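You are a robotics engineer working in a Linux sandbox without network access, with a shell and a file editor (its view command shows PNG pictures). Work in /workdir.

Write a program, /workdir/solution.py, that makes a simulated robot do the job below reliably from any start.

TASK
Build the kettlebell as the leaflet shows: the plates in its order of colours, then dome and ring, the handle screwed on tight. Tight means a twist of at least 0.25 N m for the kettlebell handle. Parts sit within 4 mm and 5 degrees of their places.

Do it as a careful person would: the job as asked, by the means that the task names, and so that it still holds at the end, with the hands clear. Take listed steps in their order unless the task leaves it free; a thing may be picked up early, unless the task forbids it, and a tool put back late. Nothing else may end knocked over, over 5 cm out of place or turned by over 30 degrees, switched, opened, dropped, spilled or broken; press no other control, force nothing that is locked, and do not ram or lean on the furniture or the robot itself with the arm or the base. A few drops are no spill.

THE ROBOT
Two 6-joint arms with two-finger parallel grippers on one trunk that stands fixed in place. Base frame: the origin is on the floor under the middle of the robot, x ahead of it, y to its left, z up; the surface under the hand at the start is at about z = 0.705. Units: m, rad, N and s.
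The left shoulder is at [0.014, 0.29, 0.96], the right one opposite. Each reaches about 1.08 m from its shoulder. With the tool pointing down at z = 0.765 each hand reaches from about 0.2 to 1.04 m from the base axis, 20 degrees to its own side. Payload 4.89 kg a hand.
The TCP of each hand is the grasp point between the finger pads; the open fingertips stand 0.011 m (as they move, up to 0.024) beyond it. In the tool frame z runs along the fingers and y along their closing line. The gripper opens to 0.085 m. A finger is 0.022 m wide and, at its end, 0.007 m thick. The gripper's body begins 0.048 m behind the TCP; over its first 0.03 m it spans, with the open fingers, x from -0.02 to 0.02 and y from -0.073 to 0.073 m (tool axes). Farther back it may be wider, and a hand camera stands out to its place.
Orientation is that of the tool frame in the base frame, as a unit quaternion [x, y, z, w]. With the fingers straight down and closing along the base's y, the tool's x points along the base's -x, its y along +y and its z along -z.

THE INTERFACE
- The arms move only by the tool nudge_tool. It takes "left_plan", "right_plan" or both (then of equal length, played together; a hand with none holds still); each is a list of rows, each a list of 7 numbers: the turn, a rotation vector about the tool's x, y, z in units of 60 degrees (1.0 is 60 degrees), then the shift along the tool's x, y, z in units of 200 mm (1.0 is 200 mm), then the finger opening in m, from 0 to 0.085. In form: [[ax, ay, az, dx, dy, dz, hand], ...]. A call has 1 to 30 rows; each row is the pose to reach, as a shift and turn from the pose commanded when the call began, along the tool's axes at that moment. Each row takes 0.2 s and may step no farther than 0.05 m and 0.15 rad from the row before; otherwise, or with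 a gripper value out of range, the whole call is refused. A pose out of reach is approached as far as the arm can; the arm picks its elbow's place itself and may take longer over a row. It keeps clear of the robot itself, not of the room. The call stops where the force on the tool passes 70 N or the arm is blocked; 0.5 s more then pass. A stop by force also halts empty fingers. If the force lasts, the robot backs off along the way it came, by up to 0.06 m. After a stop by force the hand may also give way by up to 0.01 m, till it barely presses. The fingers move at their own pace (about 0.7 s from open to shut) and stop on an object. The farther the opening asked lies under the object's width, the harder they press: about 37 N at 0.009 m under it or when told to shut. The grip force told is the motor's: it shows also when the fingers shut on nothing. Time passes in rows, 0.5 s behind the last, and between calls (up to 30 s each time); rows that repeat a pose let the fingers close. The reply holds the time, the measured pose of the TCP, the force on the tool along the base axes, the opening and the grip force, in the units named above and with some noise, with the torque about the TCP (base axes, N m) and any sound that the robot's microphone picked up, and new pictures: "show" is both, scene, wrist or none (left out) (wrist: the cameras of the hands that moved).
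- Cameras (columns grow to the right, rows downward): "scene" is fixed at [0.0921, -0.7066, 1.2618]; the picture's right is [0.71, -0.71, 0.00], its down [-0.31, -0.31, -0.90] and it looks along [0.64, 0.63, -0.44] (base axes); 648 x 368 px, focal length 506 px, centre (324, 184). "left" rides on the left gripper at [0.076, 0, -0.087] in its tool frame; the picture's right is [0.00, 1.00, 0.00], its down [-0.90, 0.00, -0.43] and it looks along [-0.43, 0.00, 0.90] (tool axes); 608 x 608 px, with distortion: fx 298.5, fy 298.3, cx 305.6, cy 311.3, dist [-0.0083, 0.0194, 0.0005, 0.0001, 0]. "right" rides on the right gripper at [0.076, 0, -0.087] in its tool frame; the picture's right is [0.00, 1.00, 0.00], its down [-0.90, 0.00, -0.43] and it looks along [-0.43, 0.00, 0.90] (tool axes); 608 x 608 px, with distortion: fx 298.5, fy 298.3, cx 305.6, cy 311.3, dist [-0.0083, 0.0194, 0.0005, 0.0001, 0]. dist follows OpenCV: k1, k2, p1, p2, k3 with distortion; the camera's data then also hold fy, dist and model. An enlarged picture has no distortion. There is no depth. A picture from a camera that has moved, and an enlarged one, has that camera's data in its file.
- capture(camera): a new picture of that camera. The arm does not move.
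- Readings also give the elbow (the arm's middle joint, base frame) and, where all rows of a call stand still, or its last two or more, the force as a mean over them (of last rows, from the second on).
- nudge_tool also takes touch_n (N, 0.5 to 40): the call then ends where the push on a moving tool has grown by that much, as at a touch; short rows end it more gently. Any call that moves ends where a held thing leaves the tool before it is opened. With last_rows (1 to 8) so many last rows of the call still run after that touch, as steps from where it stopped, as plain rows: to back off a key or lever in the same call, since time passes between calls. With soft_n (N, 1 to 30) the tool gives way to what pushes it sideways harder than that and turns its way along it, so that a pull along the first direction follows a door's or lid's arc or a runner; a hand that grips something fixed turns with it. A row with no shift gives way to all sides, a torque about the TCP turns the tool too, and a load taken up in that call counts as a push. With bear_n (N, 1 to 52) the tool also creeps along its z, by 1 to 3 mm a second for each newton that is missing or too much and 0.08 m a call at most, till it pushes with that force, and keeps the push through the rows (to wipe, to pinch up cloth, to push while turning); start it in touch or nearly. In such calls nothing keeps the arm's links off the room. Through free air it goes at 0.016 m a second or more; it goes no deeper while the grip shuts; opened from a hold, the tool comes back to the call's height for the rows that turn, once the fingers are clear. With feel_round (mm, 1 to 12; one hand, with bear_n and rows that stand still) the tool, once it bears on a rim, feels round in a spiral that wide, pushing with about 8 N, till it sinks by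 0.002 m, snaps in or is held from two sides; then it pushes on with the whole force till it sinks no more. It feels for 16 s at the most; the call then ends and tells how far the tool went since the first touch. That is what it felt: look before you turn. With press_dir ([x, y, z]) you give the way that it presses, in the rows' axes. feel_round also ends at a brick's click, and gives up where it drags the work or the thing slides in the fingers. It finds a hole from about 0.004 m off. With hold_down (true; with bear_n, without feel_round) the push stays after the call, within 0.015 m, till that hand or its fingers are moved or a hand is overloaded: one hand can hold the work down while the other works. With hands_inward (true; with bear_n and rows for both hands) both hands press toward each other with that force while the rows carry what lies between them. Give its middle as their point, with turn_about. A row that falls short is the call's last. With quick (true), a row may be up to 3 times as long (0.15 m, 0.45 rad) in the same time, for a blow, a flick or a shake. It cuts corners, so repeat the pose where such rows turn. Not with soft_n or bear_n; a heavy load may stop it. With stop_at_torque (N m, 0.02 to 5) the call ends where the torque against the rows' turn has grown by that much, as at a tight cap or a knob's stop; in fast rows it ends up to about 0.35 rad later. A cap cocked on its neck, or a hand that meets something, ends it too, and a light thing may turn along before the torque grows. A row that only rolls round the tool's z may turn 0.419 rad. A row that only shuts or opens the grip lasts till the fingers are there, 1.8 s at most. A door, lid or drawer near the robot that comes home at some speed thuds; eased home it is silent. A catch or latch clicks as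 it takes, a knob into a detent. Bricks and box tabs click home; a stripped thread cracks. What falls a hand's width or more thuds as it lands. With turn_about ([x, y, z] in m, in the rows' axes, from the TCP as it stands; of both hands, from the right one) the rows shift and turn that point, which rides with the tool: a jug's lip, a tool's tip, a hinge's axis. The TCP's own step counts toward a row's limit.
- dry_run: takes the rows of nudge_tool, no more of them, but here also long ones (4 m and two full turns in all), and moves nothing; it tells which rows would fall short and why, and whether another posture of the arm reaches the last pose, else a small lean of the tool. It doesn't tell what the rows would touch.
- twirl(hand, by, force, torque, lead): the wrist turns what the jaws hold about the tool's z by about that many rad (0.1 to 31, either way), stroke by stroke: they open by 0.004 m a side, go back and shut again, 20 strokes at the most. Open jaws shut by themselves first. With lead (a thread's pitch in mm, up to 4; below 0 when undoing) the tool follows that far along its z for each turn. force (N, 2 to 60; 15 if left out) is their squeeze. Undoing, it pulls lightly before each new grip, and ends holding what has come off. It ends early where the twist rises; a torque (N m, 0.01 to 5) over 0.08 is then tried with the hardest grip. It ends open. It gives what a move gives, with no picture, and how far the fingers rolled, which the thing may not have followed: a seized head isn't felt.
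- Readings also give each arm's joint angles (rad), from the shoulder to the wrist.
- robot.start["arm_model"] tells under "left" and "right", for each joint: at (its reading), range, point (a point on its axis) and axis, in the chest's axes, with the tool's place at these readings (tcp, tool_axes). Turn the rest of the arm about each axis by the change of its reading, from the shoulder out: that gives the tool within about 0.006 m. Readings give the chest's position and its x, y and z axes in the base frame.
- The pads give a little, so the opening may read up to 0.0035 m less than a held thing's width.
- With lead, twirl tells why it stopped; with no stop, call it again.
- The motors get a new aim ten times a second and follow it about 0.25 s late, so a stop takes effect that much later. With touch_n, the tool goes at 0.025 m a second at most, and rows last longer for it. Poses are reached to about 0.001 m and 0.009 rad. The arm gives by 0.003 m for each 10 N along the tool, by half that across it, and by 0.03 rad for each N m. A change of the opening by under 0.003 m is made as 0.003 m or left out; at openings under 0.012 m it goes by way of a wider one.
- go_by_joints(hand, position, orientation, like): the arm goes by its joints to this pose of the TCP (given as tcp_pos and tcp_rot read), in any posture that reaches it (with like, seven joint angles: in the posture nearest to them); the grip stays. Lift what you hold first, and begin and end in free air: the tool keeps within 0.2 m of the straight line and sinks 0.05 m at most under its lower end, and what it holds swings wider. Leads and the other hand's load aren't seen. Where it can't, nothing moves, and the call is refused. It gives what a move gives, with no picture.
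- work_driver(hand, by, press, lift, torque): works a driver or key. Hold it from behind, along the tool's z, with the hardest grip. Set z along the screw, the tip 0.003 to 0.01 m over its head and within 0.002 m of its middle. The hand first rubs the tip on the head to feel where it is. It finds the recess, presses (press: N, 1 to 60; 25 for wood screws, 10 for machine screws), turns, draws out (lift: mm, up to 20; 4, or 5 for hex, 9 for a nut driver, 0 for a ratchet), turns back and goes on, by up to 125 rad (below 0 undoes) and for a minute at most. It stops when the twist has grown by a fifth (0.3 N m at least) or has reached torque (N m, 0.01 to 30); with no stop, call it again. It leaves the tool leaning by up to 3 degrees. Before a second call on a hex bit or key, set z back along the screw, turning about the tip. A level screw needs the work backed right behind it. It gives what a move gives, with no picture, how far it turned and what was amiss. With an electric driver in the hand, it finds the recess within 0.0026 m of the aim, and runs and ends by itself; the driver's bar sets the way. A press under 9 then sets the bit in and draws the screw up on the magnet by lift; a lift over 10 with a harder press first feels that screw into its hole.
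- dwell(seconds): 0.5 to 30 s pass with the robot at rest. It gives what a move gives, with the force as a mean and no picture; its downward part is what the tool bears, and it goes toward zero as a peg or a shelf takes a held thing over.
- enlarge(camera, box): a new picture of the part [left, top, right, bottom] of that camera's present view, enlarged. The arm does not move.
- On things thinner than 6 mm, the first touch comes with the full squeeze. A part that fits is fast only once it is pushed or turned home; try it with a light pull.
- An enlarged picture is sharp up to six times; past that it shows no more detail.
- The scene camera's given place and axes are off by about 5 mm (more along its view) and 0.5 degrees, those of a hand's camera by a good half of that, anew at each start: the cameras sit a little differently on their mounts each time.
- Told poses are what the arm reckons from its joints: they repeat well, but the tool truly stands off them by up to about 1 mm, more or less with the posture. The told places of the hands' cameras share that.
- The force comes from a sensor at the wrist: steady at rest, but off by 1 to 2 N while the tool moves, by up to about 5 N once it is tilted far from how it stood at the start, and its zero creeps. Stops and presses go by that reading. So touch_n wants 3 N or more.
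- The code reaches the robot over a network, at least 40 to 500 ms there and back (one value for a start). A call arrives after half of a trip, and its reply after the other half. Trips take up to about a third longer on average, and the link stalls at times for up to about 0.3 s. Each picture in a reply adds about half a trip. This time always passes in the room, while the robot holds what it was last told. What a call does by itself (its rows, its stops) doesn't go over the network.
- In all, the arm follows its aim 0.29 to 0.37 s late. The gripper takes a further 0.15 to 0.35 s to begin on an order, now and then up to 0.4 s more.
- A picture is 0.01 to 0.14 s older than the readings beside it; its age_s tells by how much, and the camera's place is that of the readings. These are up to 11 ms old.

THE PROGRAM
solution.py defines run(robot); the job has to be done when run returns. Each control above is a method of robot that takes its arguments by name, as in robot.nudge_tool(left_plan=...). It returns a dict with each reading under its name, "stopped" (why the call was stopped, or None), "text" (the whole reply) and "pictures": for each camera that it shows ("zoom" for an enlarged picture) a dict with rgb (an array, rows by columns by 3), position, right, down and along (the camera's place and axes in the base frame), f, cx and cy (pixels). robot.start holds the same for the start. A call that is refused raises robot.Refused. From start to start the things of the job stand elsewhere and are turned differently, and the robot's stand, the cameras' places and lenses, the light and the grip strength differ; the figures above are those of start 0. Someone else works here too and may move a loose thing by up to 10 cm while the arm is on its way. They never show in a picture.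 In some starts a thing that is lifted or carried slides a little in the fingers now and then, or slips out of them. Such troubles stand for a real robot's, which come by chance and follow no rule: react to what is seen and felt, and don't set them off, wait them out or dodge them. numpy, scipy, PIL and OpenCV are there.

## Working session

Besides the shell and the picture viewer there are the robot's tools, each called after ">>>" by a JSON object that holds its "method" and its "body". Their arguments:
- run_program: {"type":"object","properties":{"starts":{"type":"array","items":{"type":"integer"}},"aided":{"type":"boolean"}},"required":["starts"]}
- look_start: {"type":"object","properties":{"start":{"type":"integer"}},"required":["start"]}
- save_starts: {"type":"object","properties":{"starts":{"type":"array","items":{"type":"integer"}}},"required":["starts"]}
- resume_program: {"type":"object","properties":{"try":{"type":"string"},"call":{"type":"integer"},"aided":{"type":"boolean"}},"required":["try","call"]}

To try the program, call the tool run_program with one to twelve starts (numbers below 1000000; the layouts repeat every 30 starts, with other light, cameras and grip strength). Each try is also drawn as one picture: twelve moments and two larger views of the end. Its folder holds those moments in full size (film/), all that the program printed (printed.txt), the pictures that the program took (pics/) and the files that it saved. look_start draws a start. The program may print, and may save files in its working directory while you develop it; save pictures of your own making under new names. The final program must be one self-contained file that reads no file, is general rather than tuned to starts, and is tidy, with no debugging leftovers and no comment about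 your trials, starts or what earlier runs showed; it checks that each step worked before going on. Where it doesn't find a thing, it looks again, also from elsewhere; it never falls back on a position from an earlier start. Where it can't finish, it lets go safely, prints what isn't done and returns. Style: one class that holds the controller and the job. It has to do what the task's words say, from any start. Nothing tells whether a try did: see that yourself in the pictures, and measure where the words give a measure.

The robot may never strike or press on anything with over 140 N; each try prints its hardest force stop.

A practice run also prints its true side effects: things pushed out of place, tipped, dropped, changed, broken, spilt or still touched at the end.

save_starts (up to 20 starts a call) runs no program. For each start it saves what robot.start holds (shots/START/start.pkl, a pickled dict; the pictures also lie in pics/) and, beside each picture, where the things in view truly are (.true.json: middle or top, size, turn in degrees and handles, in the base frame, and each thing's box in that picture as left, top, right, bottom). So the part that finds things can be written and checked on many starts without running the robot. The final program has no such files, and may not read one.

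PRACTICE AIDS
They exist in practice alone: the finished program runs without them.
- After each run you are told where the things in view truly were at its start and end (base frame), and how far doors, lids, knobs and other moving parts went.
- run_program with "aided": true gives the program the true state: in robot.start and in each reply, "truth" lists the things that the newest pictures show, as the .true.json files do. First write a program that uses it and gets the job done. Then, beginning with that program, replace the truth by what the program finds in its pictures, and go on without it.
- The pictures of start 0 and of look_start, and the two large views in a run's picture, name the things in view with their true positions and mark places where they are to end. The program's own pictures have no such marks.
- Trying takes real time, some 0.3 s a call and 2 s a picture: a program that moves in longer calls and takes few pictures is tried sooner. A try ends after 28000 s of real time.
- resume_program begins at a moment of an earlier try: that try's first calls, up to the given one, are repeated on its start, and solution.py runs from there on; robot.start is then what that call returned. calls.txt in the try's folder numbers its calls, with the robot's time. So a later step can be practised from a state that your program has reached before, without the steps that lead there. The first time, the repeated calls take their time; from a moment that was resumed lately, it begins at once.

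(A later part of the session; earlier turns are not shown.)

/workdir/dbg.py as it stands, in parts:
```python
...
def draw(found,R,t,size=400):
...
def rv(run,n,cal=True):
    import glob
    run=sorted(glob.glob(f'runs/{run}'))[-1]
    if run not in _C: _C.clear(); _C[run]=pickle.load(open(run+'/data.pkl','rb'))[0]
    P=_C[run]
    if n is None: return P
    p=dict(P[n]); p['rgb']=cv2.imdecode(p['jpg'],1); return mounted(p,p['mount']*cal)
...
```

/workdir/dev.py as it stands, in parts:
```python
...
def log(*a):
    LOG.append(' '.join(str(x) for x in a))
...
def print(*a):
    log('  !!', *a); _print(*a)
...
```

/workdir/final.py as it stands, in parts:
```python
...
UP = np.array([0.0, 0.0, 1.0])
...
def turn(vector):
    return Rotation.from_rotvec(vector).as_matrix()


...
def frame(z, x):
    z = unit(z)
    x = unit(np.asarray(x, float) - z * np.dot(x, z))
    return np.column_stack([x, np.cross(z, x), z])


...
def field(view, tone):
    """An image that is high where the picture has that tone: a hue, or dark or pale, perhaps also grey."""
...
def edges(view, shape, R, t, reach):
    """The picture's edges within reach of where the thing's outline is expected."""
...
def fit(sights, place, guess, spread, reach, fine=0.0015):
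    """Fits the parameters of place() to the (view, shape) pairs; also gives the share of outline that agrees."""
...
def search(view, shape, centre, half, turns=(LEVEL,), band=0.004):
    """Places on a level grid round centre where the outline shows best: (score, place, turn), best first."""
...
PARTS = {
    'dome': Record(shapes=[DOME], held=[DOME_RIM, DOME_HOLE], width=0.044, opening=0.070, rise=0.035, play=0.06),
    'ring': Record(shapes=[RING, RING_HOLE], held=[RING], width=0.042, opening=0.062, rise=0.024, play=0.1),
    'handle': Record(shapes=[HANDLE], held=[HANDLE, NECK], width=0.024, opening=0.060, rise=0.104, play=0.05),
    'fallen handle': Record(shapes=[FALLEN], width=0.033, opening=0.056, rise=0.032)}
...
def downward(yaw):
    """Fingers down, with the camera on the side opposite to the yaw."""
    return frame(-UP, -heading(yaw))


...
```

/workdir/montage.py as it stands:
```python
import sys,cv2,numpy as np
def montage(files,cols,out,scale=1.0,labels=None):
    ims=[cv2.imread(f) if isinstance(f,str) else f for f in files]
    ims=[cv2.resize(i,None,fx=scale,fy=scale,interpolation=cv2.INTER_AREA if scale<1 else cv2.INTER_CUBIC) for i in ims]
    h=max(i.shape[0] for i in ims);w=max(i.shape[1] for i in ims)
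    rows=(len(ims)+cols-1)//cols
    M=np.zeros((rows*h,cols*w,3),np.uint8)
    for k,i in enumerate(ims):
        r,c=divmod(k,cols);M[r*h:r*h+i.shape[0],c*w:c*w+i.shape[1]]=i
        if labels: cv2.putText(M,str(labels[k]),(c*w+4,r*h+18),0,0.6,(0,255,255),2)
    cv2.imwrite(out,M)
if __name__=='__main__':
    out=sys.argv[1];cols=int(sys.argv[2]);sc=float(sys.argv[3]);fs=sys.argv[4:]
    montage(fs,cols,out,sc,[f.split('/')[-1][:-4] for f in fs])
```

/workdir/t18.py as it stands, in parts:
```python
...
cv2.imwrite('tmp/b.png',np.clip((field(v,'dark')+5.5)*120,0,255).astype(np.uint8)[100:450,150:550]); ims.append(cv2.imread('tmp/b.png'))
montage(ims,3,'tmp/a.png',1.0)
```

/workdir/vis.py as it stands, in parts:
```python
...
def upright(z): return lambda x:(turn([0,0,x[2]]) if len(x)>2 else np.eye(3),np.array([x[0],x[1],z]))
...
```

```bash
cd /workdir && grep -v "fit spot\|search\|fit locate\|survey\|view_rod\|top_seen\|tip_seen" runs/032_start5/log.txt | cut -c1-200 | head -70
```

```text
==== DROPPED after call 234 (np.float64(0.0001732050807568847), '/workdir/runs/027_start5', 234)
#235 [532] l back_off p [0.7956 0.2304 1.0307] F [-0.8 -0.1 -2.6] M [ 0.17 -0.04 -0.06] op 0.0696 q6 0.546 
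==== add_handle() after call 235; rod [ 0.771  -0.0081  0.    ] mounts [ 2.  -0.2 -3.2 -2.   4.1 -0. ] [-0.3 -0.4  1.   3.3  0.6  1.1]
#236 [534] r travel<park_right<take_part<add_handle p [ 0.5    -0.3     1.0002] F [-2.2  0.7  2.2] M [ 0.09  0.17 -0.09] op 0.0237 q6 -0.012 
#249 [589] l travel<grip_part<take_part<add_handle p [0.7583 0.3154 0.9595] F [-0.3 -1.2 -0.7] M [ 0.17 -0.04 -0.01] op 0.0557 q6 0.258 
#250 [590] l grip_part<take_part<add_handle p [0.7583 0.3164 0.8798] F [-0.1 -0.6 -0.1] M [ 0.06 -0.01 -0.01] op 0.0557 q6 0.251 
#251 capture left grip_part<take_part<add_handle 
     fit grip_part dark grey [ 0.7569  0.3157 -2.8428  0.0014  0.0597  0.0159] q=0.74
#252 [597] l grasp<grip_part<take_part<add_handle p [0.7562 0.3175 0.7425] F [ 0.1 -1.1 -0.1] M [0.13 0.02 0.03] op 0.0557 q6 0.239 
#253 [598] l set_fingers<grasp<grip_part<take_part<add_handle p [0.756  0.3172 0.7424] F [-1.7 -2.2 -0.3] M [-0.07 -0.11  0.03] op 0.0347 q6 0.237 
#254 [600] l take_part<add_handle p [0.7567 0.3172 0.7829] F [-0.5 -0.8 -5.9] M [-0.13 -0.13 -0.01] op 0.0347 q6 0.237 
#255 [602] l take_part<add_handle p [0.7567 0.316  0.9502] F [-0.1 -0.7 -6.3] M [-0.14 -0.07 -0.03] op 0.0347 q6 0.241 
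#256 [609] l travel<set_handle_upright<add_handle p [0.6596 0.1002 1.0399] F [ 0.1 -0.5 -5.5] M [ 0.26  0.03 -0.02] op 0.0347 q6 -2.854 
#257 [610] l travel<set_handle_upright<add_handle p [0.6597 0.1004 1.04  ] F [ 0.2 -0.5 -5.5] M [ 0.26  0.05 -0.02] op 0.0347 q6 -2.854 
#258 [615] r travel<set_handle_upright<add_handle p [0.5102 0.0265 1.027 ] F [-2.5  0.3  2.1] M [ 0.13  0.15 -0.04] op 0.0707 q6 1.581 
#259 [620] r grasp<set_handle_upright<add_handle p [0.6102 0.0266 1.026 ] F [-2.9  1.1  2.4] M [ 0.12  0.22 -0.16] op 0.0707 q6 1.567 
#260 [622] r set_fingers<grasp<set_handle_upright<add_handle p [0.6103 0.0265 1.0258] F [-3.1  0.4  2.2] M [ 0.15  0.25 -0.21] op 0.024 q6 1.569 
#261 [623] l set_fingers<set_handle_upright<add_handle p [0.6594 0.0999 1.0399] F [-0.1  0.2 -0.6] M [-0.05  0.   -0.02] op 0.0608 q6 -2.852 
#262 [625] l set_handle_upright<add_handle p [0.6596 0.1    1.0997] F [ 0.  -1.  -0.9] M [ 0.12  0.02 -0.02] op 0.0608 q6 -2.852 
#263 [629] r set_handle_upright<add_handle p [0.6104 0.0268 1.0267] F [-2.3  1.   1.9] M [ 0.15  0.41 -0.13] op 0.024 q6 0.005 
#264 [635] l grasp<set_handle_upright<add_handle p [0.6599 0.0267 1.0372] F [-0.2 -0.3 -0.2] M [ 0.03 -0.01 -0.01] op 0.0608 q6 -2.751 
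#265 [637] l set_fingers<grasp<set_handle_upright<add_handle p [0.66   0.0264 1.0372] F [ 0.1 -1.8 -0.1] M [ 0.03  0.14 -0.01] op 0.0237 q6 -2.751 
#266 [640] r set_fingers<set_handle_upright<add_handle p [0.61   0.0264 1.0271] F [-2.5  0.7  2.4] M [ 0.13  0.21 -0.09] op 0.0504 q6 0.003 
#267 [641] r set_handle_upright<add_handle p [0.5101 0.027  1.027 ] F [-1.8  0.9  2.3] M [ 0.15  0.22 -0.14] op 0.0504 q6 0.002 
#268 [644] r travel<park_right<set_handle_upright<add_handle p [ 0.4986 -0.2998  1.0003] F [-2.2  1.2  2.2] M [ 0.1   0.15 -0.16] op 0.0504 q6 -0.012 
#269 [652] l travel<add_handle p [0.7446 0.0003 1.0318] F [-0.6 -0.1 -0.8] M [-0.01 -0.07 -0.02] op 0.0237 q6 0.986 
#270 [655] l travel<add_handle p [ 0.7712 -0.0084  1.0298] F [ 0.1 -0.2 -0.5] M [-0.02  0.03 -0.02] op 0.0237 q6 2.149 
#273 [660] l add_handle p [ 0.7709 -0.0078  1.0272] F [ 0.  -0.8 -1.5] M [0.08 0.01 0.01] op 0.0237 q6 2.155 
     fit held_place dark [-0.0004  0.0002  0.0009  0.0224] q=0.72
#275 [661] l set_on_rod<add_handle p [ 0.7709 -0.0108  1.0116] F [ 0.1 -0.3 -0.9] M [ 0.02  0.03 -0.02] op 0.0237 q6 2.159 
#276 [663] l lower_on_rod<set_on_rod<add_handle p [ 0.7706 -0.0087  0.9924] F [-4.7  5.2 -0.2] M [ 0.02 -0.01 -0.01] op 0.0237 q6 2.159 >> stopped in row 3 (left hand): the force on the tool changed b
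==== screw_handle() after call 276; rod [ 0.7709 -0.0082  0.    ] mounts [ 2.  -0.2 -3.2 -2.   4.1 -0. ] [-0.3 -0.4  1.   3.3  0.6  1.1]
#277 [670] l twist<run_down<screw_handle p [ 0.7709 -0.0083  0.9911] F [-6.3  6.   5.7] M [0.   0.09 0.03] op 0.0237 q6 -1.936 
#278 [674] l set_fingers<run_down<screw_handle p [ 0.7706 -0.008   0.9893] F [-0.3  0.  -1.1] M [-0.01 -0.03 -0.01] op 0.06 q6 -1.937 
#279 [680] l run_down<screw_handle p [ 0.7731 -0.0104  1.0312] F [-0.3 -0.1 -1.4] M [ 0.   -0.01  0.  ] op 0.06 q6 1.201 
#280 [683] l grasp<run_down<screw_handle p [ 0.771  -0.0084  0.9892] F [-0.5  0.2 -0.2] M [-0.05 -0.05  0.  ] op 0.06 q6 1.21 
#281 [685] l set_fingers<grasp<run_down<screw_handle p [ 0.7707 -0.0081  0.9893] F [-2.2  1.3 -0.6] M [ 0.03 -0.07  0.01] op 0.0237 q6 1.21 
#282 [692] l twist<run_down<screw_handle p [ 0.7702 -0.0084  0.9881] F [-5.4  1.1  6.4] M [0.1  0.2  0.03] op 0.0237 q6 -2.557 
#283 [694] l set_fingers<run_down<screw_handle p [ 0.7701 -0.0083  0.9881] F [ 0.6 -0.9 -0.9] M [ 0.1   0.11 -0.02] op 0.06 q6 -2.557 
#284 [700] l run_down<screw_handle p [ 0.7717 -0.0086  1.0316] F [-0.8 -0.9 -1. ] M [ 0.1  -0.09 -0.01] op 0.06 q6 0.586 
#285 [703] l grasp<run_down<screw_handle p [ 0.7712 -0.008   0.9886] F [-0.6 -0.4  0.2] M [ 0.03 -0.07 -0.01] op 0.06 q6 0.586 
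#286 [705] l set_fingers<grasp<run_down<screw_handle p [ 0.7712 -0.0082  0.9887] F [-0.1 -1.1  0.3] M [-0.01 -0.01 -0.02] op 0.0237 q6 0.586 
#287 [711] l twist<run_down<screw_handle p [ 0.7698 -0.0085  0.9877] F [-3.  -1.2  6.2] M [0.07 0.06 0.02] op 0.0237 q6 -2.545 
#288 [713] l set_fingers<run_down<screw_handle p [ 0.7697 -0.0085  0.9878] F [-0.5 -0.3 -0.8] M [ 0.04 -0.06 -0.02] op 0.06 q6 -2.545 
#289 [720] l run_down<screw_handle p [ 0.7724 -0.0072  1.0312] F [-0.2 -0.6 -1.1] M [ 0.05 -0.03 -0.01] op 0.06 q6 0.592 
#290 [723] l grasp<run_down<screw_handle p [ 0.7707 -0.0084  0.9892] F [-0.4 -1.2 -0.4] M [ 0.16 -0.04  0.  ] op 0.06 q6 0.595 
#291 [725] l set_fingers<grasp<run_down<screw_handle p [ 0.7707 -0.0081  0.9892] F [-0.2 -0.2 -0.5] M [ 0.05 -0.01  0.01] op 0.0237 q6 0.597 
#292 [730] l twist<run_down<screw_handle p [ 0.7704 -0.0084  0.9884] F [-4.8  1.7  5.4] M [-0.01  0.1   0.03] op 0.0237 q6 -2.553 
#293 [733] l set_fingers<run_down<screw_handle p [ 0.7703 -0.0084  0.9884] F [ 0.4 -0.5  0. ] M [0.05 0.07 0.  ] op 0.06 q6 -2.553 
#294 [739] l run_down<screw_handle p [ 0.7719 -0.0081  1.0314] F [-0.4 -0.7  0. ] M [ 0.07 -0.04 -0.01] op 0.06 q6 0.59 
#295 [742] l grasp<run_down<screw_handle p [ 0.7707 -0.0084  0.9894] F [ 0.3 -1.2 -0.3] M [ 0.15  0.06 -0.01] op 0.06 q6 0.59 
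#296 [744] l set_fingers<grasp<run_down<screw_handle p [ 0.7707 -0.0084  0.9889] F [ 0.4 -0.6  1. ] M [0.09 0.05 0.  ] op 0.0237 q6 0.59 
#297 [750] l twist<run_down<screw_handle p [ 0.7704 -0.0083  0.988 ] F [-2.2 -1.5  5.4] M [0.11 0.09 0.03] op 0.0237 q6 -2.548 
#298 [752] l set_fingers<run_down<screw_handle p [ 0.7703 -0.0083  0.988 ] F [ 0.1 -0.3 -0.4] M [0.03 0.04 0.  ] op 0.06 q6 -2.55 
#299 [758] l run_down<screw_handle p [ 0.7719 -0.0075  1.0323] F [-0.6 -1.  -0.3] M [ 0.13 -0.05 -0.01] op 0.06 q6 0.593 
#300 [761] l grasp<run_down<screw_handle p [ 0.7709 -0.0081  0.9891] F [-0.8 -0.6 -0.2] M [ 0.05 -0.12  0.  ] op 0.06 q6 0.592 
#301 [764] l set_fingers<grasp<run_down<screw_handle p [ 0.7709 -0.008   0.9892] F [-0.7 -0.1 -0.3] M [ 0.13 -0.06  0.01] op 0.0237 q6 0.592 
#302 [769] l twist<run_down<screw_handle p [ 0.7703 -0.0084  0.988 ] F [-4.9  1.3  6. ] M [0.15 0.05 0.04] op 0.0237 q6 -2.55 
#303 [771] l set_fingers<run_down<screw_handle p [ 0.7702 -0.0083  0.988 ] F [ 0.2 -0.8 -0.6] M [0.08 0.05 0.  ] op 0.06 q6 -2.55 
#304 [778] l run_down<screw_handle p [ 0.7723 -0.0093  1.0319] F [-0.1 -1.  -0.7] M [ 0.11  0.   -0.03] op 0.06 q6 0.585 
#305 [781] l grasp<run_down<screw_handle p [ 0.7709 -0.0077  0.9896] F [-0.1 -0.4  0. ] M [0.02 0.   0.01] op 0.06 q6 0.593 
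#306 [783] l set_fingers<grasp<run_down<screw_handle p [ 0.771  -0.0082  0.9897] F [ 1.  -2.   0.5] M [-0.05  0.07  0.01] op 0.0237 q6 0.593 
#307 [788] l twist<run_down<screw_handle p [ 0.7702 -0.0084  0.9885] F [-2.5 -2.   6.3] M [0.09 0.09 0.02] op 0.0237 q6 -2.546 
#308 [790] l set_fingers<run_down<screw_handle p [ 0.7701 -0.0084  0.9885] F [-0.1 -1.2 -0.8] M [ 0.15  0.01 -0.02] op 0.06 q6 -2.546 
#309 [797] l run_down<screw_handle p [ 0.7716 -0.0075  1.0314] F [-0.1  0.1  0.5] M [-0.04  0.   -0.01] op 0.06 q6 0.59 
#310 [800] l grasp<run_down<screw_handle p [ 0.7711 -0.0082  0.9895] F [-0.3 -0.1  0.4] M [ 0.   -0.03  0.  ] op 0.06 q6 0.592 
#311 [802] l set_fingers<grasp<run_down<screw_handle p [ 0.7711 -0.0081  0.9896] F [-0.4  0.3  0.3] M [ 0.   -0.04  0.  ] op 0.0237 q6 0.592 
#312 [806] l twist<run_down<screw_handle p [ 0.7707 -0.0086  0.9891] F [ 0.1  0.1 -0.1] M [-0.01  0.06 -0.34] op 0.0237 q6 -1.173 >> stopped in row 15 (left hand): the torque grew by the amount asked;
#313 [807] l twist<tighten<screw_handle p [ 0.7707 -0.0085  0.9891] F [ 0.2 -0.6 -0.4] M [0.05 0.07 0.3 ] op 0.0237 q6 -1.176 
#314 [808] l tighten<screw_handle p [ 0.7707 -0.0086  0.9891] F [ 0.7 -0.4 -0.5] M [0.02 0.11 0.27] op 0.0237 q6 -1.178 
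```

>>> {"method": "resume_program", "body": {"try": "027_start9", "call": 223, "aided": true}}

```text
start 9: the program ran to its end; ended at 674 s after 72 calls; force stops 0; side effects: none; picture: runs/033_start9/film.png
truly, at the start (base frame, m): kettlebell foot middle [0.794, 0.017, 0.802], turned -97.0 degrees; weight plate middle [0.802, -0.158, 0.778], turned -90.0 degrees; weight plate middle [0.802, -0.197, 0.764], turned -90.0 degrees; weight plate middle [0.802, -0.236, 0.781], turned -90.0 degrees; weight plate middle [0.802, -0.275, 0.772], turned -90.0 degrees; weight plate middle [0.802, -0.314, 0.764], turned -90.0 degrees; weight plate middle [0.802, -0.353, 0.778], turned -90.0 degrees; weight plate middle [0.802, -0.392, 0.772], turned -90.0 degrees; kettlebell dome middle [0.8, 0.405, 0.724], turned -100.0 degrees; lock ring middle [0.746, 0.267, 0.715], turned -100.0 degrees; kettlebell handle middle [0.845, 0.28, 0.767], turned -100.0 degrees; plate tray middle [0.802, -0.275, 0.725], turned -90.0 degrees; handle tray middle [0.812, 0.326, 0.716], turned -100.0 degrees
truly, at the end (base frame, m): kettlebell foot middle [0.794, 0.017, 0.802], turned -97.0 degrees; weight plate middle [0.795, 0.017, 0.799], turned -87.0 degrees; weight plate middle [0.793, 0.018, 0.831], turned -85.0 degrees; weight plate middle [0.794, 0.017, 0.783], turned -83.0 degrees; weight plate middle [0.793, 0.017, 0.815], turned -82.0 degrees; weight plate middle [0.794, 0.017, 0.735], turned -86.0 degrees; weight plate middle [0.794, 0.017, 0.767], turned -90.0 degrees; weight plate middle [0.794, 0.018, 0.751], turned -84.0 degrees; kettlebell dome middle [0.794, 0.017, 0.854], turned 10.0 degrees; lock ring middle [0.794, 0.018, 0.875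], turned -30.0 degrees; kettlebell handle middle [0.723, 0.308, 0.767], turned -99.0 degrees; plate tray middle [0.802, -0.275, 0.725], turned -90.0 degrees
Trouble with setting on the handle: the handle is not seen in the hand.
Trouble with setting on the handle: the handle is not seen in the hand.
Trouble with setting on the handle: the handle is not seen in the hand.
Trouble with setting on the handle: the handle is not seen in the hand.
Trouble with setting on the handle: the handle is not seen in the hand.
Trouble with setting on the handle: the handle is not seen in the hand.
Not done: setting on the handle and all the steps after it.
```

```bash
cd /workdir && grep -v "fit spot\|search\|fit locate\|survey\|top_seen\|tip_seen" runs/033_start9/log.txt | cut -c1-200 | head -80; ls runs/033_start9/pics | head -40
```

```text
==== DROPPED after call 223 (np.float64(0.0), '/workdir/runs/027_start9', 223)
#224 [491] l back_off p [0.7894 0.3168 1.0175] F [ 1.3 -0.8 -1.6] M [ 0.14  0.34 -0.11] op 0.0699 q6 -1.651 >> left hand out of reach, approached as far as the arm can: row 12 (row 12: joint 3 at its 
==== add_handle() after call 224; rod [0.7928 0.015  0.    ] mounts [-2.7 -1.2 -1.  -3.2 -2.3 -2.9] [ 1.2 -0.8 -0.3  1.6  1.1  0.3]
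#225 [493] r travel<park_right<take_part<add_handle p [ 0.4997 -0.2998  1.0001] F [-0.6  0.7 -3.6] M [ 0.01 -0.46 -0.18] op 0.0237 q6 -0.01 
#236 [550] l travel<view_rod<watch_rod<take_part<add_handle p [0.7918 0.0759 1.0314] F [ 0.4  0.2 -0.3] M [-0.02  0.06 -0.05] op 0.0699 q6 1.796 
#237 enlarge left view_rod<watch_rod<take_part<add_handle TRUTH tray[0.81, 0.327, 0.716] y-100 t0
#238 [558] l travel<grip_part<take_part<add_handle p [0.7099 0.3115 0.9604] F [ 1.  -0.7  0.3] M [ 0.13  0.14 -0.01] op 0.0559 q6 -1.813 
#239 [559] l grip_part<take_part<add_handle p [0.71   0.3107 0.8803] F [ 0.5 -0.1  0. ] M [ 0.03  0.07 -0.01] op 0.0559 q6 -1.813 
#240 capture left grip_part<take_part<add_handle 
     fit grip_part dark grey [ 0.7164  0.3155 -1.7458  0.0042  0.0923  0.0181] q=0.77
#241 [566] l grasp<grip_part<take_part<add_handle p [0.7127 0.316  0.7452] F [ 0.2 -0.7  0.6] M [0.11 0.02 0.01] op 0.0559 q6 -1.785 
#242 [568] l set_fingers<grasp<grip_part<take_part<add_handle p [0.7135 0.3161 0.7457] F [0.8 1.1 0. ] M [ 0.05 -0.12  0.02] op 0.0348 q6 -1.785 
#243 [569] l take_part<add_handle p [0.7138 0.3156 0.7849] F [ 0.3 -0.2 -5.2] M [-0.01 -0.18 -0.03] op 0.0348 q6 -1.785 
#244 [571] l take_part<add_handle p [0.7144 0.316  0.95  ] F [ 0.5 -0.7 -4.5] M [ 0.06 -0.15 -0.03] op 0.0348 q6 -1.787 
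#245 [575] l travel<set_handle_upright<add_handle p [0.6594 0.0999 1.0391] F [ 0.4 -0.3 -4.8] M [-0.15  0.05  0.  ] op 0.0348 q6 -2.85 
#246 [580] r travel<set_handle_upright<add_handle p [0.5106 0.1735 1.0268] F [-0.4  1.2 -3.8] M [ 0.03 -0.48 -0.26] op 0.0705 q6 -1.557 
#247 [585] r grasp<set_handle_upright<add_handle p [0.6092 0.1735 1.0264] F [-0.7  1.6 -3.6] M [ 0.02 -0.42 -0.29] op 0.0705 q6 -1.573 
#248 [587] r set_fingers<grasp<set_handle_upright<add_handle p [0.6093 0.1738 1.0256] F [-0.5  2.3 -3.7] M [ 0.01 -0.22 -0.33] op 0.0239 q6 -1.573 
#249 [589] l set_fingers<set_handle_upright<add_handle p [0.6589 0.1001 1.0396] F [ 0.7 -0.1 -0.4] M [ 0.03  0.1  -0.03] op 0.0603 q6 -2.848 
#250 [590] l set_handle_upright<add_handle p [0.6593 0.1001 1.0999] F [ 0.6 -0.4  0.1] M [ 0.06  0.07 -0.03] op 0.0603 q6 -2.848 
#251 [594] r set_handle_upright<add_handle p [0.6105 0.1736 1.0273] F [-0.1  0.6 -4.1] M [ 0.02 -0.41 -0.17] op 0.0239 q6 -0.012 
#252 [600] l grasp<set_handle_upright<add_handle p [0.6594 0.1738 1.0382] F [0.4 0.1 0.1] M [-0.02  0.04 -0.01] op 0.0603 q6 -2.962 
#253 [602] l set_fingers<grasp<set_handle_upright<add_handle p [0.6596 0.1739 1.0382] F [0.3 0.4 0.2] M [-0.01  0.06  0.  ] op 0.0239 q6 -2.964 
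#254 [604] r set_fingers<set_handle_upright<add_handle p [0.6108 0.1736 1.027 ] F [-0.6  1.5 -3.7] M [ 0.04 -0.44 -0.31] op 0.0504 q6 -0.012 
#255 [606] r set_handle_upright<add_handle p [0.5106 0.1733 1.027 ] F [ 0.7  1.2 -3.6] M [ 0.04 -0.43 -0.27] op 0.0504 q6 -0.016 
#256 [610] r travel<park_right<set_handle_upright<add_handle p [ 0.5002 -0.2994  0.9995] F [-0.2  1.6 -3.2] M [-0.02 -0.38 -0.3 ] op 0.0504 q6 -0.012 
#257 [618] l travel<add_handle p [0.7612 0.0523 1.0311] F [ 0.8 -0.6  0. ] M [ 0.08  0.14 -0.03] op 0.0239 q6 0.92 
#258 [620] l travel<add_handle p [0.7932 0.015  1.029 ] F [ 0.9 -0.3  0.2] M [ 0.01  0.12 -0.02] op 0.0239 q6 2.117 
#259 [623] r travel<view_rod<watch_rod<add_handle p [ 0.6053 -0.024   0.9876] F [-0.1  1.1 -3.1] M [ 0.09 -0.36 -0.21] op 0.0504 q6 0.07 
#260 enlarge right view_rod<watch_rod<add_handle TRUTH handle[0.792, 0.022, 0.965] y102 t3
#261 [625] l add_handle p [0.7923 0.0156 1.0284] F [ 0.7 -0.1 -0.4] M [-0.01  0.1  -0.02] op 0.0239 q6 2.119 
#262 enlarge right view_rod<set_on_rod<add_handle TRUTH handle[0.792, 0.023, 0.964] y102 t4
     fit held_place dark [ 0.     -0.      0.0034  0.0054] q=0.23
  !! Trouble with setting on the handle: the handle is not seen in the hand.
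#263 [627] l back_off p [0.7928 0.0157 1.0298] F [ 0.5  0.3 -0.2] M [-0.05  0.06 -0.01] op 0.0239 q6 2.119 
==== add_handle() after call 263; rod [0.7925 0.0149 0.    ] mounts [-2.7 -1.2 -1.  -3.2 -2.3 -2.9] [ 1.2 -0.8 -0.3  1.6  1.1  0.3]
#264 [628] l travel<add_handle p [0.7925 0.0147 1.0283] F [-0.1  0.2 -0.2] M [-0.05 -0.01 -0.02] op 0.0239 q6 2.11 
#265 enlarge right view_rod<watch_rod<add_handle TRUTH handle[0.792, 0.022, 0.964] y101 t4
#266 [630] l add_handle p [0.7918 0.0153 1.0276] F [ 0.8 -0.3  0.5] M [ 0.03  0.09 -0.01] op 0.0239 q6 2.119 
#267 enlarge right view_rod<set_on_rod<add_handle TRUTH handle[0.791, 0.023, 0.964] y102 t4
     fit held_place dark [ 0.0005 -0.      0.0039  0.0093] q=0.20
  !! Trouble with setting on the handle: the handle is not seen in the hand.
#268 [631] l back_off p [0.792  0.0152 1.0301] F [ 0.6 -0.3 -0.6] M [ 0.02  0.09 -0.02] op 0.0239 q6 2.119 
==== add_handle() after call 268; rod [0.7925 0.0149 0.    ] mounts [-2.7 -1.2 -1.  -3.2 -2.3 -2.9] [ 1.2 -0.8 -0.3  1.6  1.1  0.3]
#269 [633] l travel<add_handle p [0.792  0.0144 1.028 ] F [0.3 0.3 0.1] M [-0.07  0.04 -0.01] op 0.0239 q6 2.119 
#270 enlarge right view_rod<watch_rod<add_handle TRUTH handle[0.791, 0.022, 0.964] y102 t4
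#271 [634] l add_handle p [0.7932 0.015  1.0277] F [ 0.5 -0.5  0.4] M [ 0.06  0.07 -0.03] op 0.0239 q6 2.108 
#272 enlarge right view_rod<set_on_rod<add_handle 
     fit held_place dark [ 0.0018 -0.      0.0025  0.0381] q=0.19
  !! Trouble with setting on the handle: the handle is not seen in the hand.
#273 [636] l back_off p [0.7933 0.0151 1.0301] F [ 0.   0.  -0.4] M [-0.02 -0.01 -0.02] op 0.0239 q6 2.108 
==== add_handle() after call 273; rod [0.7925 0.0149 0.    ] mounts [-2.7 -1.2 -1.  -3.2 -2.3 -2.9] [ 1.2 -0.8 -0.3  1.6  1.1  0.3]
#274 [638] l travel<add_handle p [0.7922 0.0144 1.0277] F [ 0.4 -0.5 -0.4] M [0.06 0.05 0.  ] op 0.0239 q6 2.121 
#275 enlarge right view_rod<watch_rod<add_handle 
#276 [639] l add_handle p [0.7923 0.0157 1.0282] F [ 0.6  0.3 -0.3] M [-0.08  0.08 -0.03] op 0.0239 q6 2.108 
#277 enlarge right view_rod<set_on_rod<add_handle 
     fit held_place dark [ 0.0012 -0.      0.0035  0.0022] q=0.23
  !! Trouble with setting on the handle: the handle is not seen in the hand.
#278 [641] l back_off p [0.7926 0.0159 1.0302] F [ 0.5 -0.7 -0.5] M [ 0.06  0.06 -0.02] op 0.0239 q6 2.11 
==== add_handle() after call 278; rod [0.7925 0.0149 0.    ] mounts [-2.7 -1.2 -1.  -3.2 -2.3 -2.9] [ 1.2 -0.8 -0.3  1.6  1.1  0.3]
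#279 [642] l travel<add_handle p [0.7922 0.0146 1.0279] F [ 0.3 -0.3 -0.3] M [ 0.01  0.02 -0.01] op 0.0239 q6 2.122 
#280 enlarge right view_rod<watch_rod<add_handle 
#281 [644] l add_handle p [0.7927 0.015  1.0282] F [ 0.7 -0.8  0.5] M [ 0.09  0.1  -0.02] op 0.0239 q6 2.11 
#282 enlarge right view_rod<set_on_rod<add_handle 
     fit held_place dark [0.0002 0.     0.0034 0.003 ] q=0.22
  !! Trouble with setting on the handle: the handle is not seen in the hand.
#283 [646] l back_off p [0.7924 0.0151 1.0298] F [ 0.7 -0.4 -0.6] M [ 0.05  0.1  -0.03] op 0.0239 q6 2.11 
==== add_handle() after call 283; rod [0.7925 0.0149 0.    ] mounts [-2.7 -1.2 -1.  -3.2 -2.3 -2.9] [ 1.2 -0.8 -0.3  1.6  1.1  0.3]
#284 [647] l travel<add_handle p [0.7927 0.0149 1.0282] F [ 0.1 -0.1  0.3] M [-0.01 -0.01 -0.01] op 0.0239 q6 2.11 
#285 enlarge right view_rod<watch_rod<add_handle 
#286 [649] l add_handle p [0.7922 0.0153 1.028 ] F [ 0.6 -0.2 -0.4] M [ 0.01  0.08 -0.03] op 0.0239 q6 2.121 
#287 enlarge right view_rod<set_on_rod<add_handle 
     fit held_place dark [0.0028 0.     0.003  0.0227] q=0.21
  !! Trouble with setting on the handle: the handle is not seen in the hand.
  !! Not done: setting on the handle and all the steps after it.
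#288 [650] l back_off<clear_hands p [0.7922 0.0152 1.0301] F [ 0.3 -0.3 -0.1] M [ 0.03  0.01 -0.02] op 0.0239 q6 2.121 
#289 [657] l travel<clear_hands p [0.7121 0.3157 0.9231] F [ 0.  -0.4  0.4] M [0.06 0.04 0.  ] op 0.0239 q6 -1.782 
#290 [659] l travel<clear_hands p [0.7146 0.3161 0.8165] F [ 2.3 -2.1 16.3] M [ 0.12 -0.03  0.01] op 0.0237 q6 -1.782 
#291 [660] l clear_hands p [0.715  0.3165 0.8111] F [ 0.3 -0.3  0. ] M [ 0.06  0.04 -0.03] op 0.0237 q6 -1.78 >> stopped in row 1 (left hand): the force on the tool changed by as much as was asked; th
#292 [662] l set_fingers<clear_hands p [0.7157 0.3161 0.8119] F [0.6 0.  0.6] M [-0.02 -0.1   0.  ] op 0.0333 q6 -1.78 
268_left.json
268_left.png
270_left.json
270_left.png
273_left.json
273_left.png
275_left.json
275_left.png
277_left.json
277_left.png
280_zoom.json
280_zoom.png
283_left.json
283_left.png
305_zoom.json
305_zoom.png
307_zoom.json
307_zoom.png
310_zoom.json
310_zoom.png
312_zoom.json
312_zoom.png
315_zoom.json
315_zoom.png
317_zoom.json
317_zoom.png
320_zoom.json
320_zoom.png
322_zoom.json
322_zoom.png
325_zoom.json
325_zoom.png
327_zoom.json
327_zoom.png
330_zoom.json
330_zoom.png
332_zoom.json
332_zoom.png
```

View /workdir/runs/033_start9/film.png

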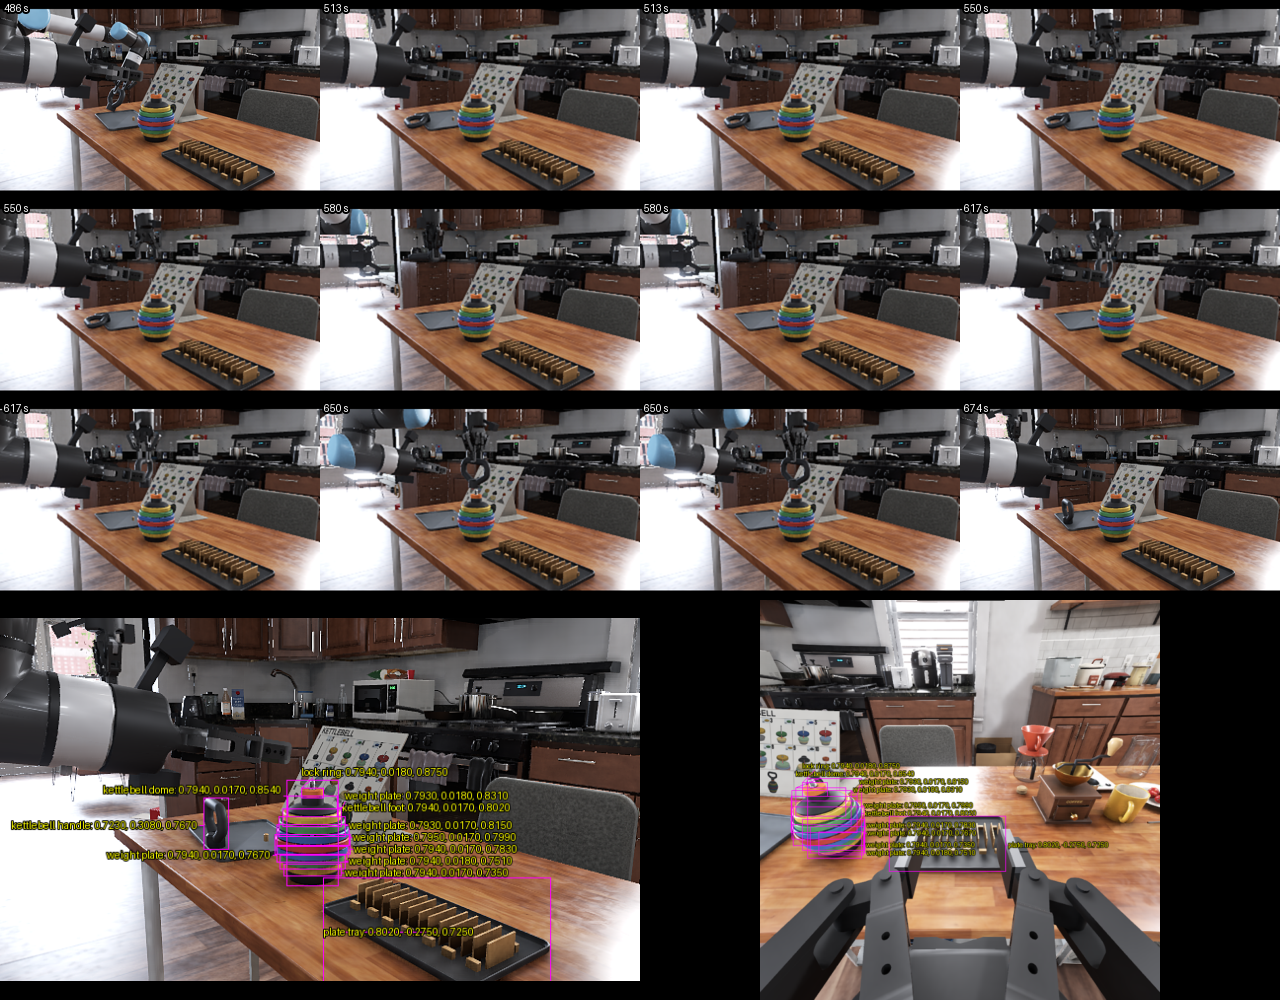

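View /workdir/runs/033_start9/pics/307_zoom.png

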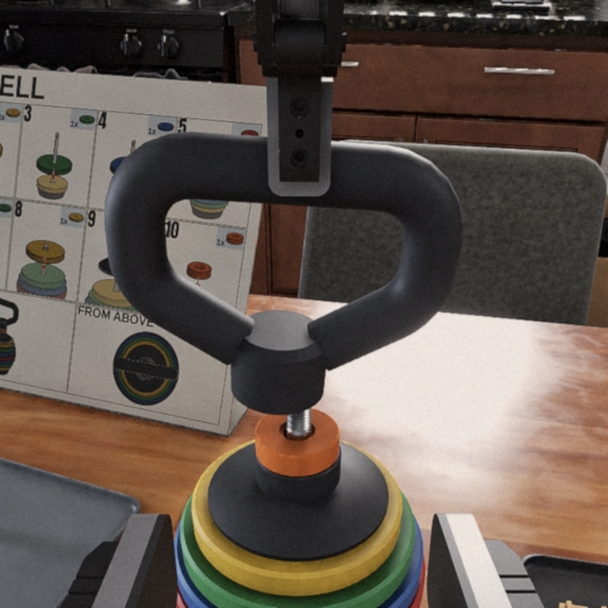

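```bash
cd /workdir && cat dbg.py dev.py
```

```text
import pickle,time,numpy as np,cv2
from core import *
from montage import montage
np.set_printoptions(precision=4,suppress=True,linewidth=170)
def gains(pic):
    g=np.median(pic['rgb'][580:600,270:340].reshape(-1,3),0)+4; return (g.mean()/g).astype(np.float32)
def draw(found,R,t,size=400):
    out={}
    for e in found:
        k=id(e['view']['rgb'])
        if k not in out: out[k]=[cv2.resize(e['view']['rgb'][...,::-1].copy(),None,fx=2,fy=2,interpolation=cv2.INTER_CUBIC),[]]
        im,U=out[k]; uv=project(e['view'],e['points']@R.T+t); U.append(uv)
        for p,q,w in zip(uv,e['uv'],e['weight']):
            cv2.circle(im,tuple(np.round(p*2+0.5).astype(int).tolist()),1,(0,255,0),-1)
            if w>0: cv2.circle(im,tuple(np.round(q*2+0.5).astype(int).tolist()),1,(255,0,255),-1)
    res=[]
    for im,U in out.values():
        uv=np.vstack(U); lo=np.maximum((uv.min(0)*2-30).astype(int),0); hi=(uv.max(0)*2+30).astype(int)
        c=im[lo[1]:hi[1],lo[0]:hi[0]]
        if c.size==0: c=im
        s=size/max(c.shape[:2]); res.append(cv2.resize(c,None,fx=s,fy=s,interpolation=cv2.INTER_AREA if s<1 else cv2.INTER_CUBIC))
    return res
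def load(st):
    D,T=pickle.load(open(f'runs/010_start{st}/data.pkl','rb'))
    G={'left':gains(D[0][2]),'right':gains(D[1][2])}; M={'left':pickle.load(open(f'tmp/mount{st}.pkl','rb'))[:6],'right':np.zeros(6)}
    def V(k,cal=True): return mounted(dict(D[k][2],gains=G[D[k][1]]),M[D[k][1]]*cal)
    def tr(n): return [t for t in T.values() if n in t['name']]
    return D,V,tr
STS=(2,9,11,18,24,27)
def rv(run,n,cal=True):
    import glob
    run=sorted(glob.glob(f'runs/{run}'))[-1]
    if run not in _C: _C.clear(); _C[run]=pickle.load(open(run+'/data.pkl','rb'))[0]
    P=_C[run]
    if n is None: return P
    p=dict(P[n]); p['rgb']=cv2.imdecode(p['jpg'],1); return mounted(p,p['mount']*cal)
_C={}


# ======== development wrapper (not part of the program) ========
import pickle, traceback, sys, functools
np.set_printoptions(precision=4, suppress=True, linewidth=200)
LOG = []
def log(*a):
    LOG.append(' '.join(str(x) for x in a))
def flush():
    open('log.txt', 'w').write('\n'.join(LOG) + '\n')
def where():
    f = sys._getframe(2); names = []
    while f:
        if 'self' in f.f_locals and f.f_code.co_name[0] != '<' and isinstance(f.f_locals['self'], KettlebellBuilder): names.append(f.f_code.co_name)
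        f = f.f_back
    return '<'.join(n for n in names if n not in ('play', 'move', 'go', 'build', 'run', 'look', 'attempt'))
class Spy:
    def __init__(s, r): s.r = r; s.start = r.start; s.Refused = r.Refused; s.n = 0; s.pics = {}; s.seen = {}; s.truth = []
    def __getattr__(s, name):
        def call(**kw):
            s.n += 1
            try: r = getattr(s.r, name)(**kw)
            except Exception as e:
                log(f'#{s.n} {name} REFUSED {e}'); raise
            if name in ('capture', 'enlarge'):
                for p in r['pictures'].values():
                    s.pics[s.n] = dict({k: v for k, v in p.items() if k != 'rgb'}, jpg=cv2.imencode('.png', p['rgb'])[1], hand=kw['camera'], truth=r.get('truth'), where=where(), pose=s.b.pose(kw['camera']), mount=s.b.mount[kw['camera']].copy(), gains=s.b.gains[kw['camera']], rod=s.b.rod)
                s.truth = r.get('truth') or []; ch = []
                for t in s.truth:
                    if any(k in t['name'] for k in ('foot', 'weight', 'dome', 'ring', 'handle', 'tray')):
                        key = (t['name'], t['size'][0]); c = np.array(t['centre'])
                        if not any(np.linalg.norm(c - o) < 0.0008 for o in s.seen.setdefault(key, [])):
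                            s.seen[key].append(c); ch.append(f"{t['name'].split()[-1]}{t['size'][0] if 'weight' in t['name'] else ''}{t['centre']} y{t['yaw']:.0f} t{t.get('tilt')}")
                log(f'#{s.n} {name} {kw["camera"]} {where()}', 'TRUTH ' + '; '.join(ch) if ch else '')
            else:
                h = 'right' if 'right_plan' in kw or kw.get('hand') == 'right' else 'left'
                R = Rotation.from_quat(r[h + '_tcp_rot']).as_matrix()
                ex = [l for l in r['text'].split('\n') if not l.startswith(('left_', 'right_', 'clock', 'chest')) and 'joints allow' not in l and l.strip()]
                log(f"#{s.n} [{r['clock']:.0f}] {h[0]} {where()} p", np.array(r[h + '_tcp_pos']), 'F', np.array(r[h + '_force']), 'M', np.array(r[h + '_moment']), 'op', r[h + '_opening'], 'q6', r[h + '_joint angles'][-1], '>> ' + ' | '.join(ex) if ex else '')
            return r
        return call
_fit = fit
def fit(*a, **k):
    r = _fit(*a, **k); log('     fit', where().split('<')[0], a[0][0][1]['tone'], r[0], f'q={r[1]:.2f}'); return r
_search = search
def search(*a, **k):
    r = _search(*a, **k); log('     search', a[1]['tone'], [(round(float(h[0]), 2), h[1][:2].round(4).tolist()) for h in r[:2]]); return r
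_print = print
def print(*a):
    log('  !!', *a); _print(*a)
CK = {}
def checkpoint(name):
    f = getattr(KettlebellBuilder, name)
    @functools.wraps(f)
    def g(b, *a):
        log(f'==== {name}{a} after call {b.robot.n}; rod', b.rod, 'mounts', (b.mount['left'] * 1000).round(1), (b.mount['right'] * 1000).round(1))
        CK[b.robot.n] = pickle.dumps({k: v for k, v in vars(b).items() if k not in ('robot', 'state', 'rig', 'faults')} | {'rig': {h: dict(v, rgb=np.zeros((608, 608, 0))) for h, v in b.rig.items()}})
        return f(b, *a)
    setattr(KettlebellBuilder, name, g)
for n in ('set_up', 'add_plate', 'add_cap', 'add_handle', 'screw_handle'): checkpoint(n)
def run(robot):
    spy = Spy(robot)
    try:
        spy.b = b = KettlebellBuilder(spy); b.run()
    except Exception:
        t = traceback.format_exc(); log(t); _print(t[-500:])
    finally:
        flush(); pickle.dump((spy.pics, CK), open('data.pkl', 'wb'))
```

```bash
cd /workdir && cat > t21.py <<'E'
import glob,re,time
from dbg import *
import final as F
def held(view,p,R,name,starts):
    part=F.PARTS[name]; upright=frame(UP,np.cross(UP,R[:,1]))
    def place(x):
        Q=upright@turn([0,x[3],0]); return Q,p+upright@x[:3]-part.rise*Q[:,2]
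    across,fine=(0.0001,0.003) if name=='handle' else (0.001,0.0015)
    return [fit([(view,s) for s in part.held],place,[a,0,0,0],[0.005,across,0.005,0.05],0.012,fine)[:2] for a in starts]
L=open('runs/033_start9/log.txt').read()
from scipy.spatial.transform import Rotation
for n in (262,267,272):
    v=rv('033_start9',n)
    m=re.search(rf'#{n-1} .*? p \[(.*?)\]',L); p=np.array(m.group(1).split(),float)
    t=time.time()
    for x,q in held(v,p,F.downward(np.pi/2+0.2),'handle',(-0.024,-0.012,0,0.012,0.024)): print(n,x,round(q,2))
    print(time.time()-t)
E
python3 t21.py; grep -h "fit held_place" runs/019_*/log.txt runs/025_*/log.txt runs/02[67]_*/log.txt | awk '{print}' | cut -c1-90 | sort -t= -k2 -n | head -30
```

```text
262 [-0.024  -0.      0.0037  0.0084] 0.19
262 [-0.0188 -0.      0.0038  0.0092] 0.23
262 [-0.0053 -0.      0.0034 -0.0013] 0.23
262 [ 0.0237 -0.     -0.0045  0.2266] 0.23
262 [0.0282 0.     0.003  0.0247] 0.24
0.8331241607666016
267 [-0.0185  0.      0.0043  0.0277] 0.22
267 [-0.0177  0.      0.0043  0.0312] 0.22
267 [ 0.0014 -0.      0.0035  0.0235] 0.19
267 [ 0.0214 -0.     -0.0033  0.2043] 0.23
267 [ 0.0267 -0.      0.0036  0.0036] 0.23
0.7155680656433105
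272 [-0.0192  0.      0.0046  0.0189] 0.22
272 [-0.0182  0.      0.0039  0.0309] 0.22
272 [ 0.0026 -0.      0.0038  0.0041] 0.22
272 [ 0.0209 -0.     -0.0027  0.2041] 0.23
272 [ 0.0307 -0.      0.0035  0.0381] 0.25
0.6791481971740723
     fit held_place dark [ 0.0024  0.0001 -0.003   0.0129] q=0.45
     fit held_place dark [ 0.0017  0.0002 -0.0017  0.009 ] q=0.49
     fit held_place dark [-0.0003  0.0002 -0.0019 -0.0156] q=0.49
     fit held_place dark [-0.0004  0.0001 -0.0033 -0.0094] q=0.49
     fit held_place dark [ 0.0007  0.0001  0.0038 -0.0425] q=0.54
     fit held_place dark [0.0017 0.0001 0.0057 0.0048] q=0.54
     fit held_place dark [ 0.0028  0.0002  0.0033 -0.0041] q=0.56
     fit held_place dark [-0.      0.0002 -0.0016  0.0106] q=0.56
     fit held_place dark [ 0.0002  0.0001 -0.0032 -0.0184] q=0.58
     fit held_place dark [ 0.0012  0.0002 -0.0023  0.0108] q=0.58
     fit held_place dark [-0.0008  0.0002 -0.0015 -0.0038] q=0.59
     fit held_place dark [-0.0015  0.0002 -0.0009  0.0031] q=0.59
     fit held_place dark [ 0.0008  0.0001 -0.0067  0.0004] q=0.67
     fit held_place dark [-0.0003  0.0002 -0.0018 -0.0189] q=0.68
     fit held_place dark [-0.0015  0.0002 -0.001  -0.0057] q=0.70
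     fit held_place dark [ 0.001   0.0002 -0.0005  0.0065] q=0.72
     fit held_place dark [ 0.0002  0.0002 -0.0011  0.0003] q=0.74
     fit held_place dark [-0.0001  0.0001 -0.0048  0.0134] q=0.74
     fit held_place dark [-0.0003  0.0002 -0.0014  0.0048] q=0.74
     fit held_place dark [-0.0019  0.0001  0.0032  0.0185] q=0.74
     fit held_place orange [ 0.0001 -0.0006 -0.0014 -0.0037] q=0.74
     fit held_place orange [-0.0002 -0.0001  0.0024 -0.0289] q=0.77
     fit held_place orange [ 0.0012  0.0003 -0.0006  0.0104] q=0.78
     fit held_place orange [ 0.0003  0.0005  0.0018 -0.0226] q=0.79
     fit held_place orange [0.0007 0.0011 0.0006 0.0052] q=0.80
     fit held_place orange [ 0.0001  0.      0.001  -0.0167] q=0.82
     fit held_place orange [ 0.0009  0.0009  0.0011 -0.0037] q=0.82
     fit held_place dark [-0.0011 -0.0009 -0.0005 -0.0299] q=0.83
     fit held_place dark [-0.0013  0.0004 -0.0001 -0.0075] q=0.84
     fit held_place orange [-0.0009 -0.0009  0.0004 -0.0111] q=0.84
```

```bash
cd /workdir && cat > t22.py <<'E'
import glob,re,time
from dbg import *
import final as F
L=open('runs/033_start9/log.txt').read()
n=262
v=rv('033_start9',n)
m=re.search(rf'#{n-1} .*? p \[(.*?)\]',L); p=np.array(m.group(1).split(),float)
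R=F.downward(np.pi/2+0.2); part=F.PARTS['handle']; upright=frame(UP,np.cross(UP,R[:,1]))
def place(x):
    Q=upright@turn([0,x[3],0]); return Q,p+upright@x[:3]-part.rise*Q[:,2]
print(v['truth'] and [t for t in v['truth'] if 'handle' in t['name']], upright)
ims=[]
for x in ([0,0,0,0],[0.004,0,0.003,-0.06]):
    x=np.array(x,float)
    found=[edges(v,s,*place(x),0.012) for s in part.held]
    ims+=draw(found,*place(x),600)
f=field(v,'dark'); f=((f-f.min())/(f.max()-f.min())*255).astype(np.uint8)
ims.append(cv2.cvtColor(f,cv2.COLOR_GRAY2BGR))
H=max(i.shape[0] for i in ims)
cv2.imwrite('tmp/a.png',np.hstack([np.pad(i,((0,H-i.shape[0]),(0,0),(0,0))) for i in ims]))
E
python3 t22.py
```

```text
[{'name': 'kettlebell handle', 'centre': [0.792, 0.023, 0.964], 'size': [0.151, 0.044, 0.116], 'yaw': 102.0, 'tilt': 4, 'foot_top_z': [0.902, 1.027]}, {'name': 'handle tray', 'centre': [0.81, 0.327, 0.716], 'size': [0.3, 0.22, 0.022], 'yaw': -100.0, 'tilt': 0, 'foot_top_z': [0.705, 0.727]}] [[ 0.1987  0.9801  0.    ]
 [-0.9801  0.1987  0.    ]
 [ 0.     -0.      1.    ]]
```

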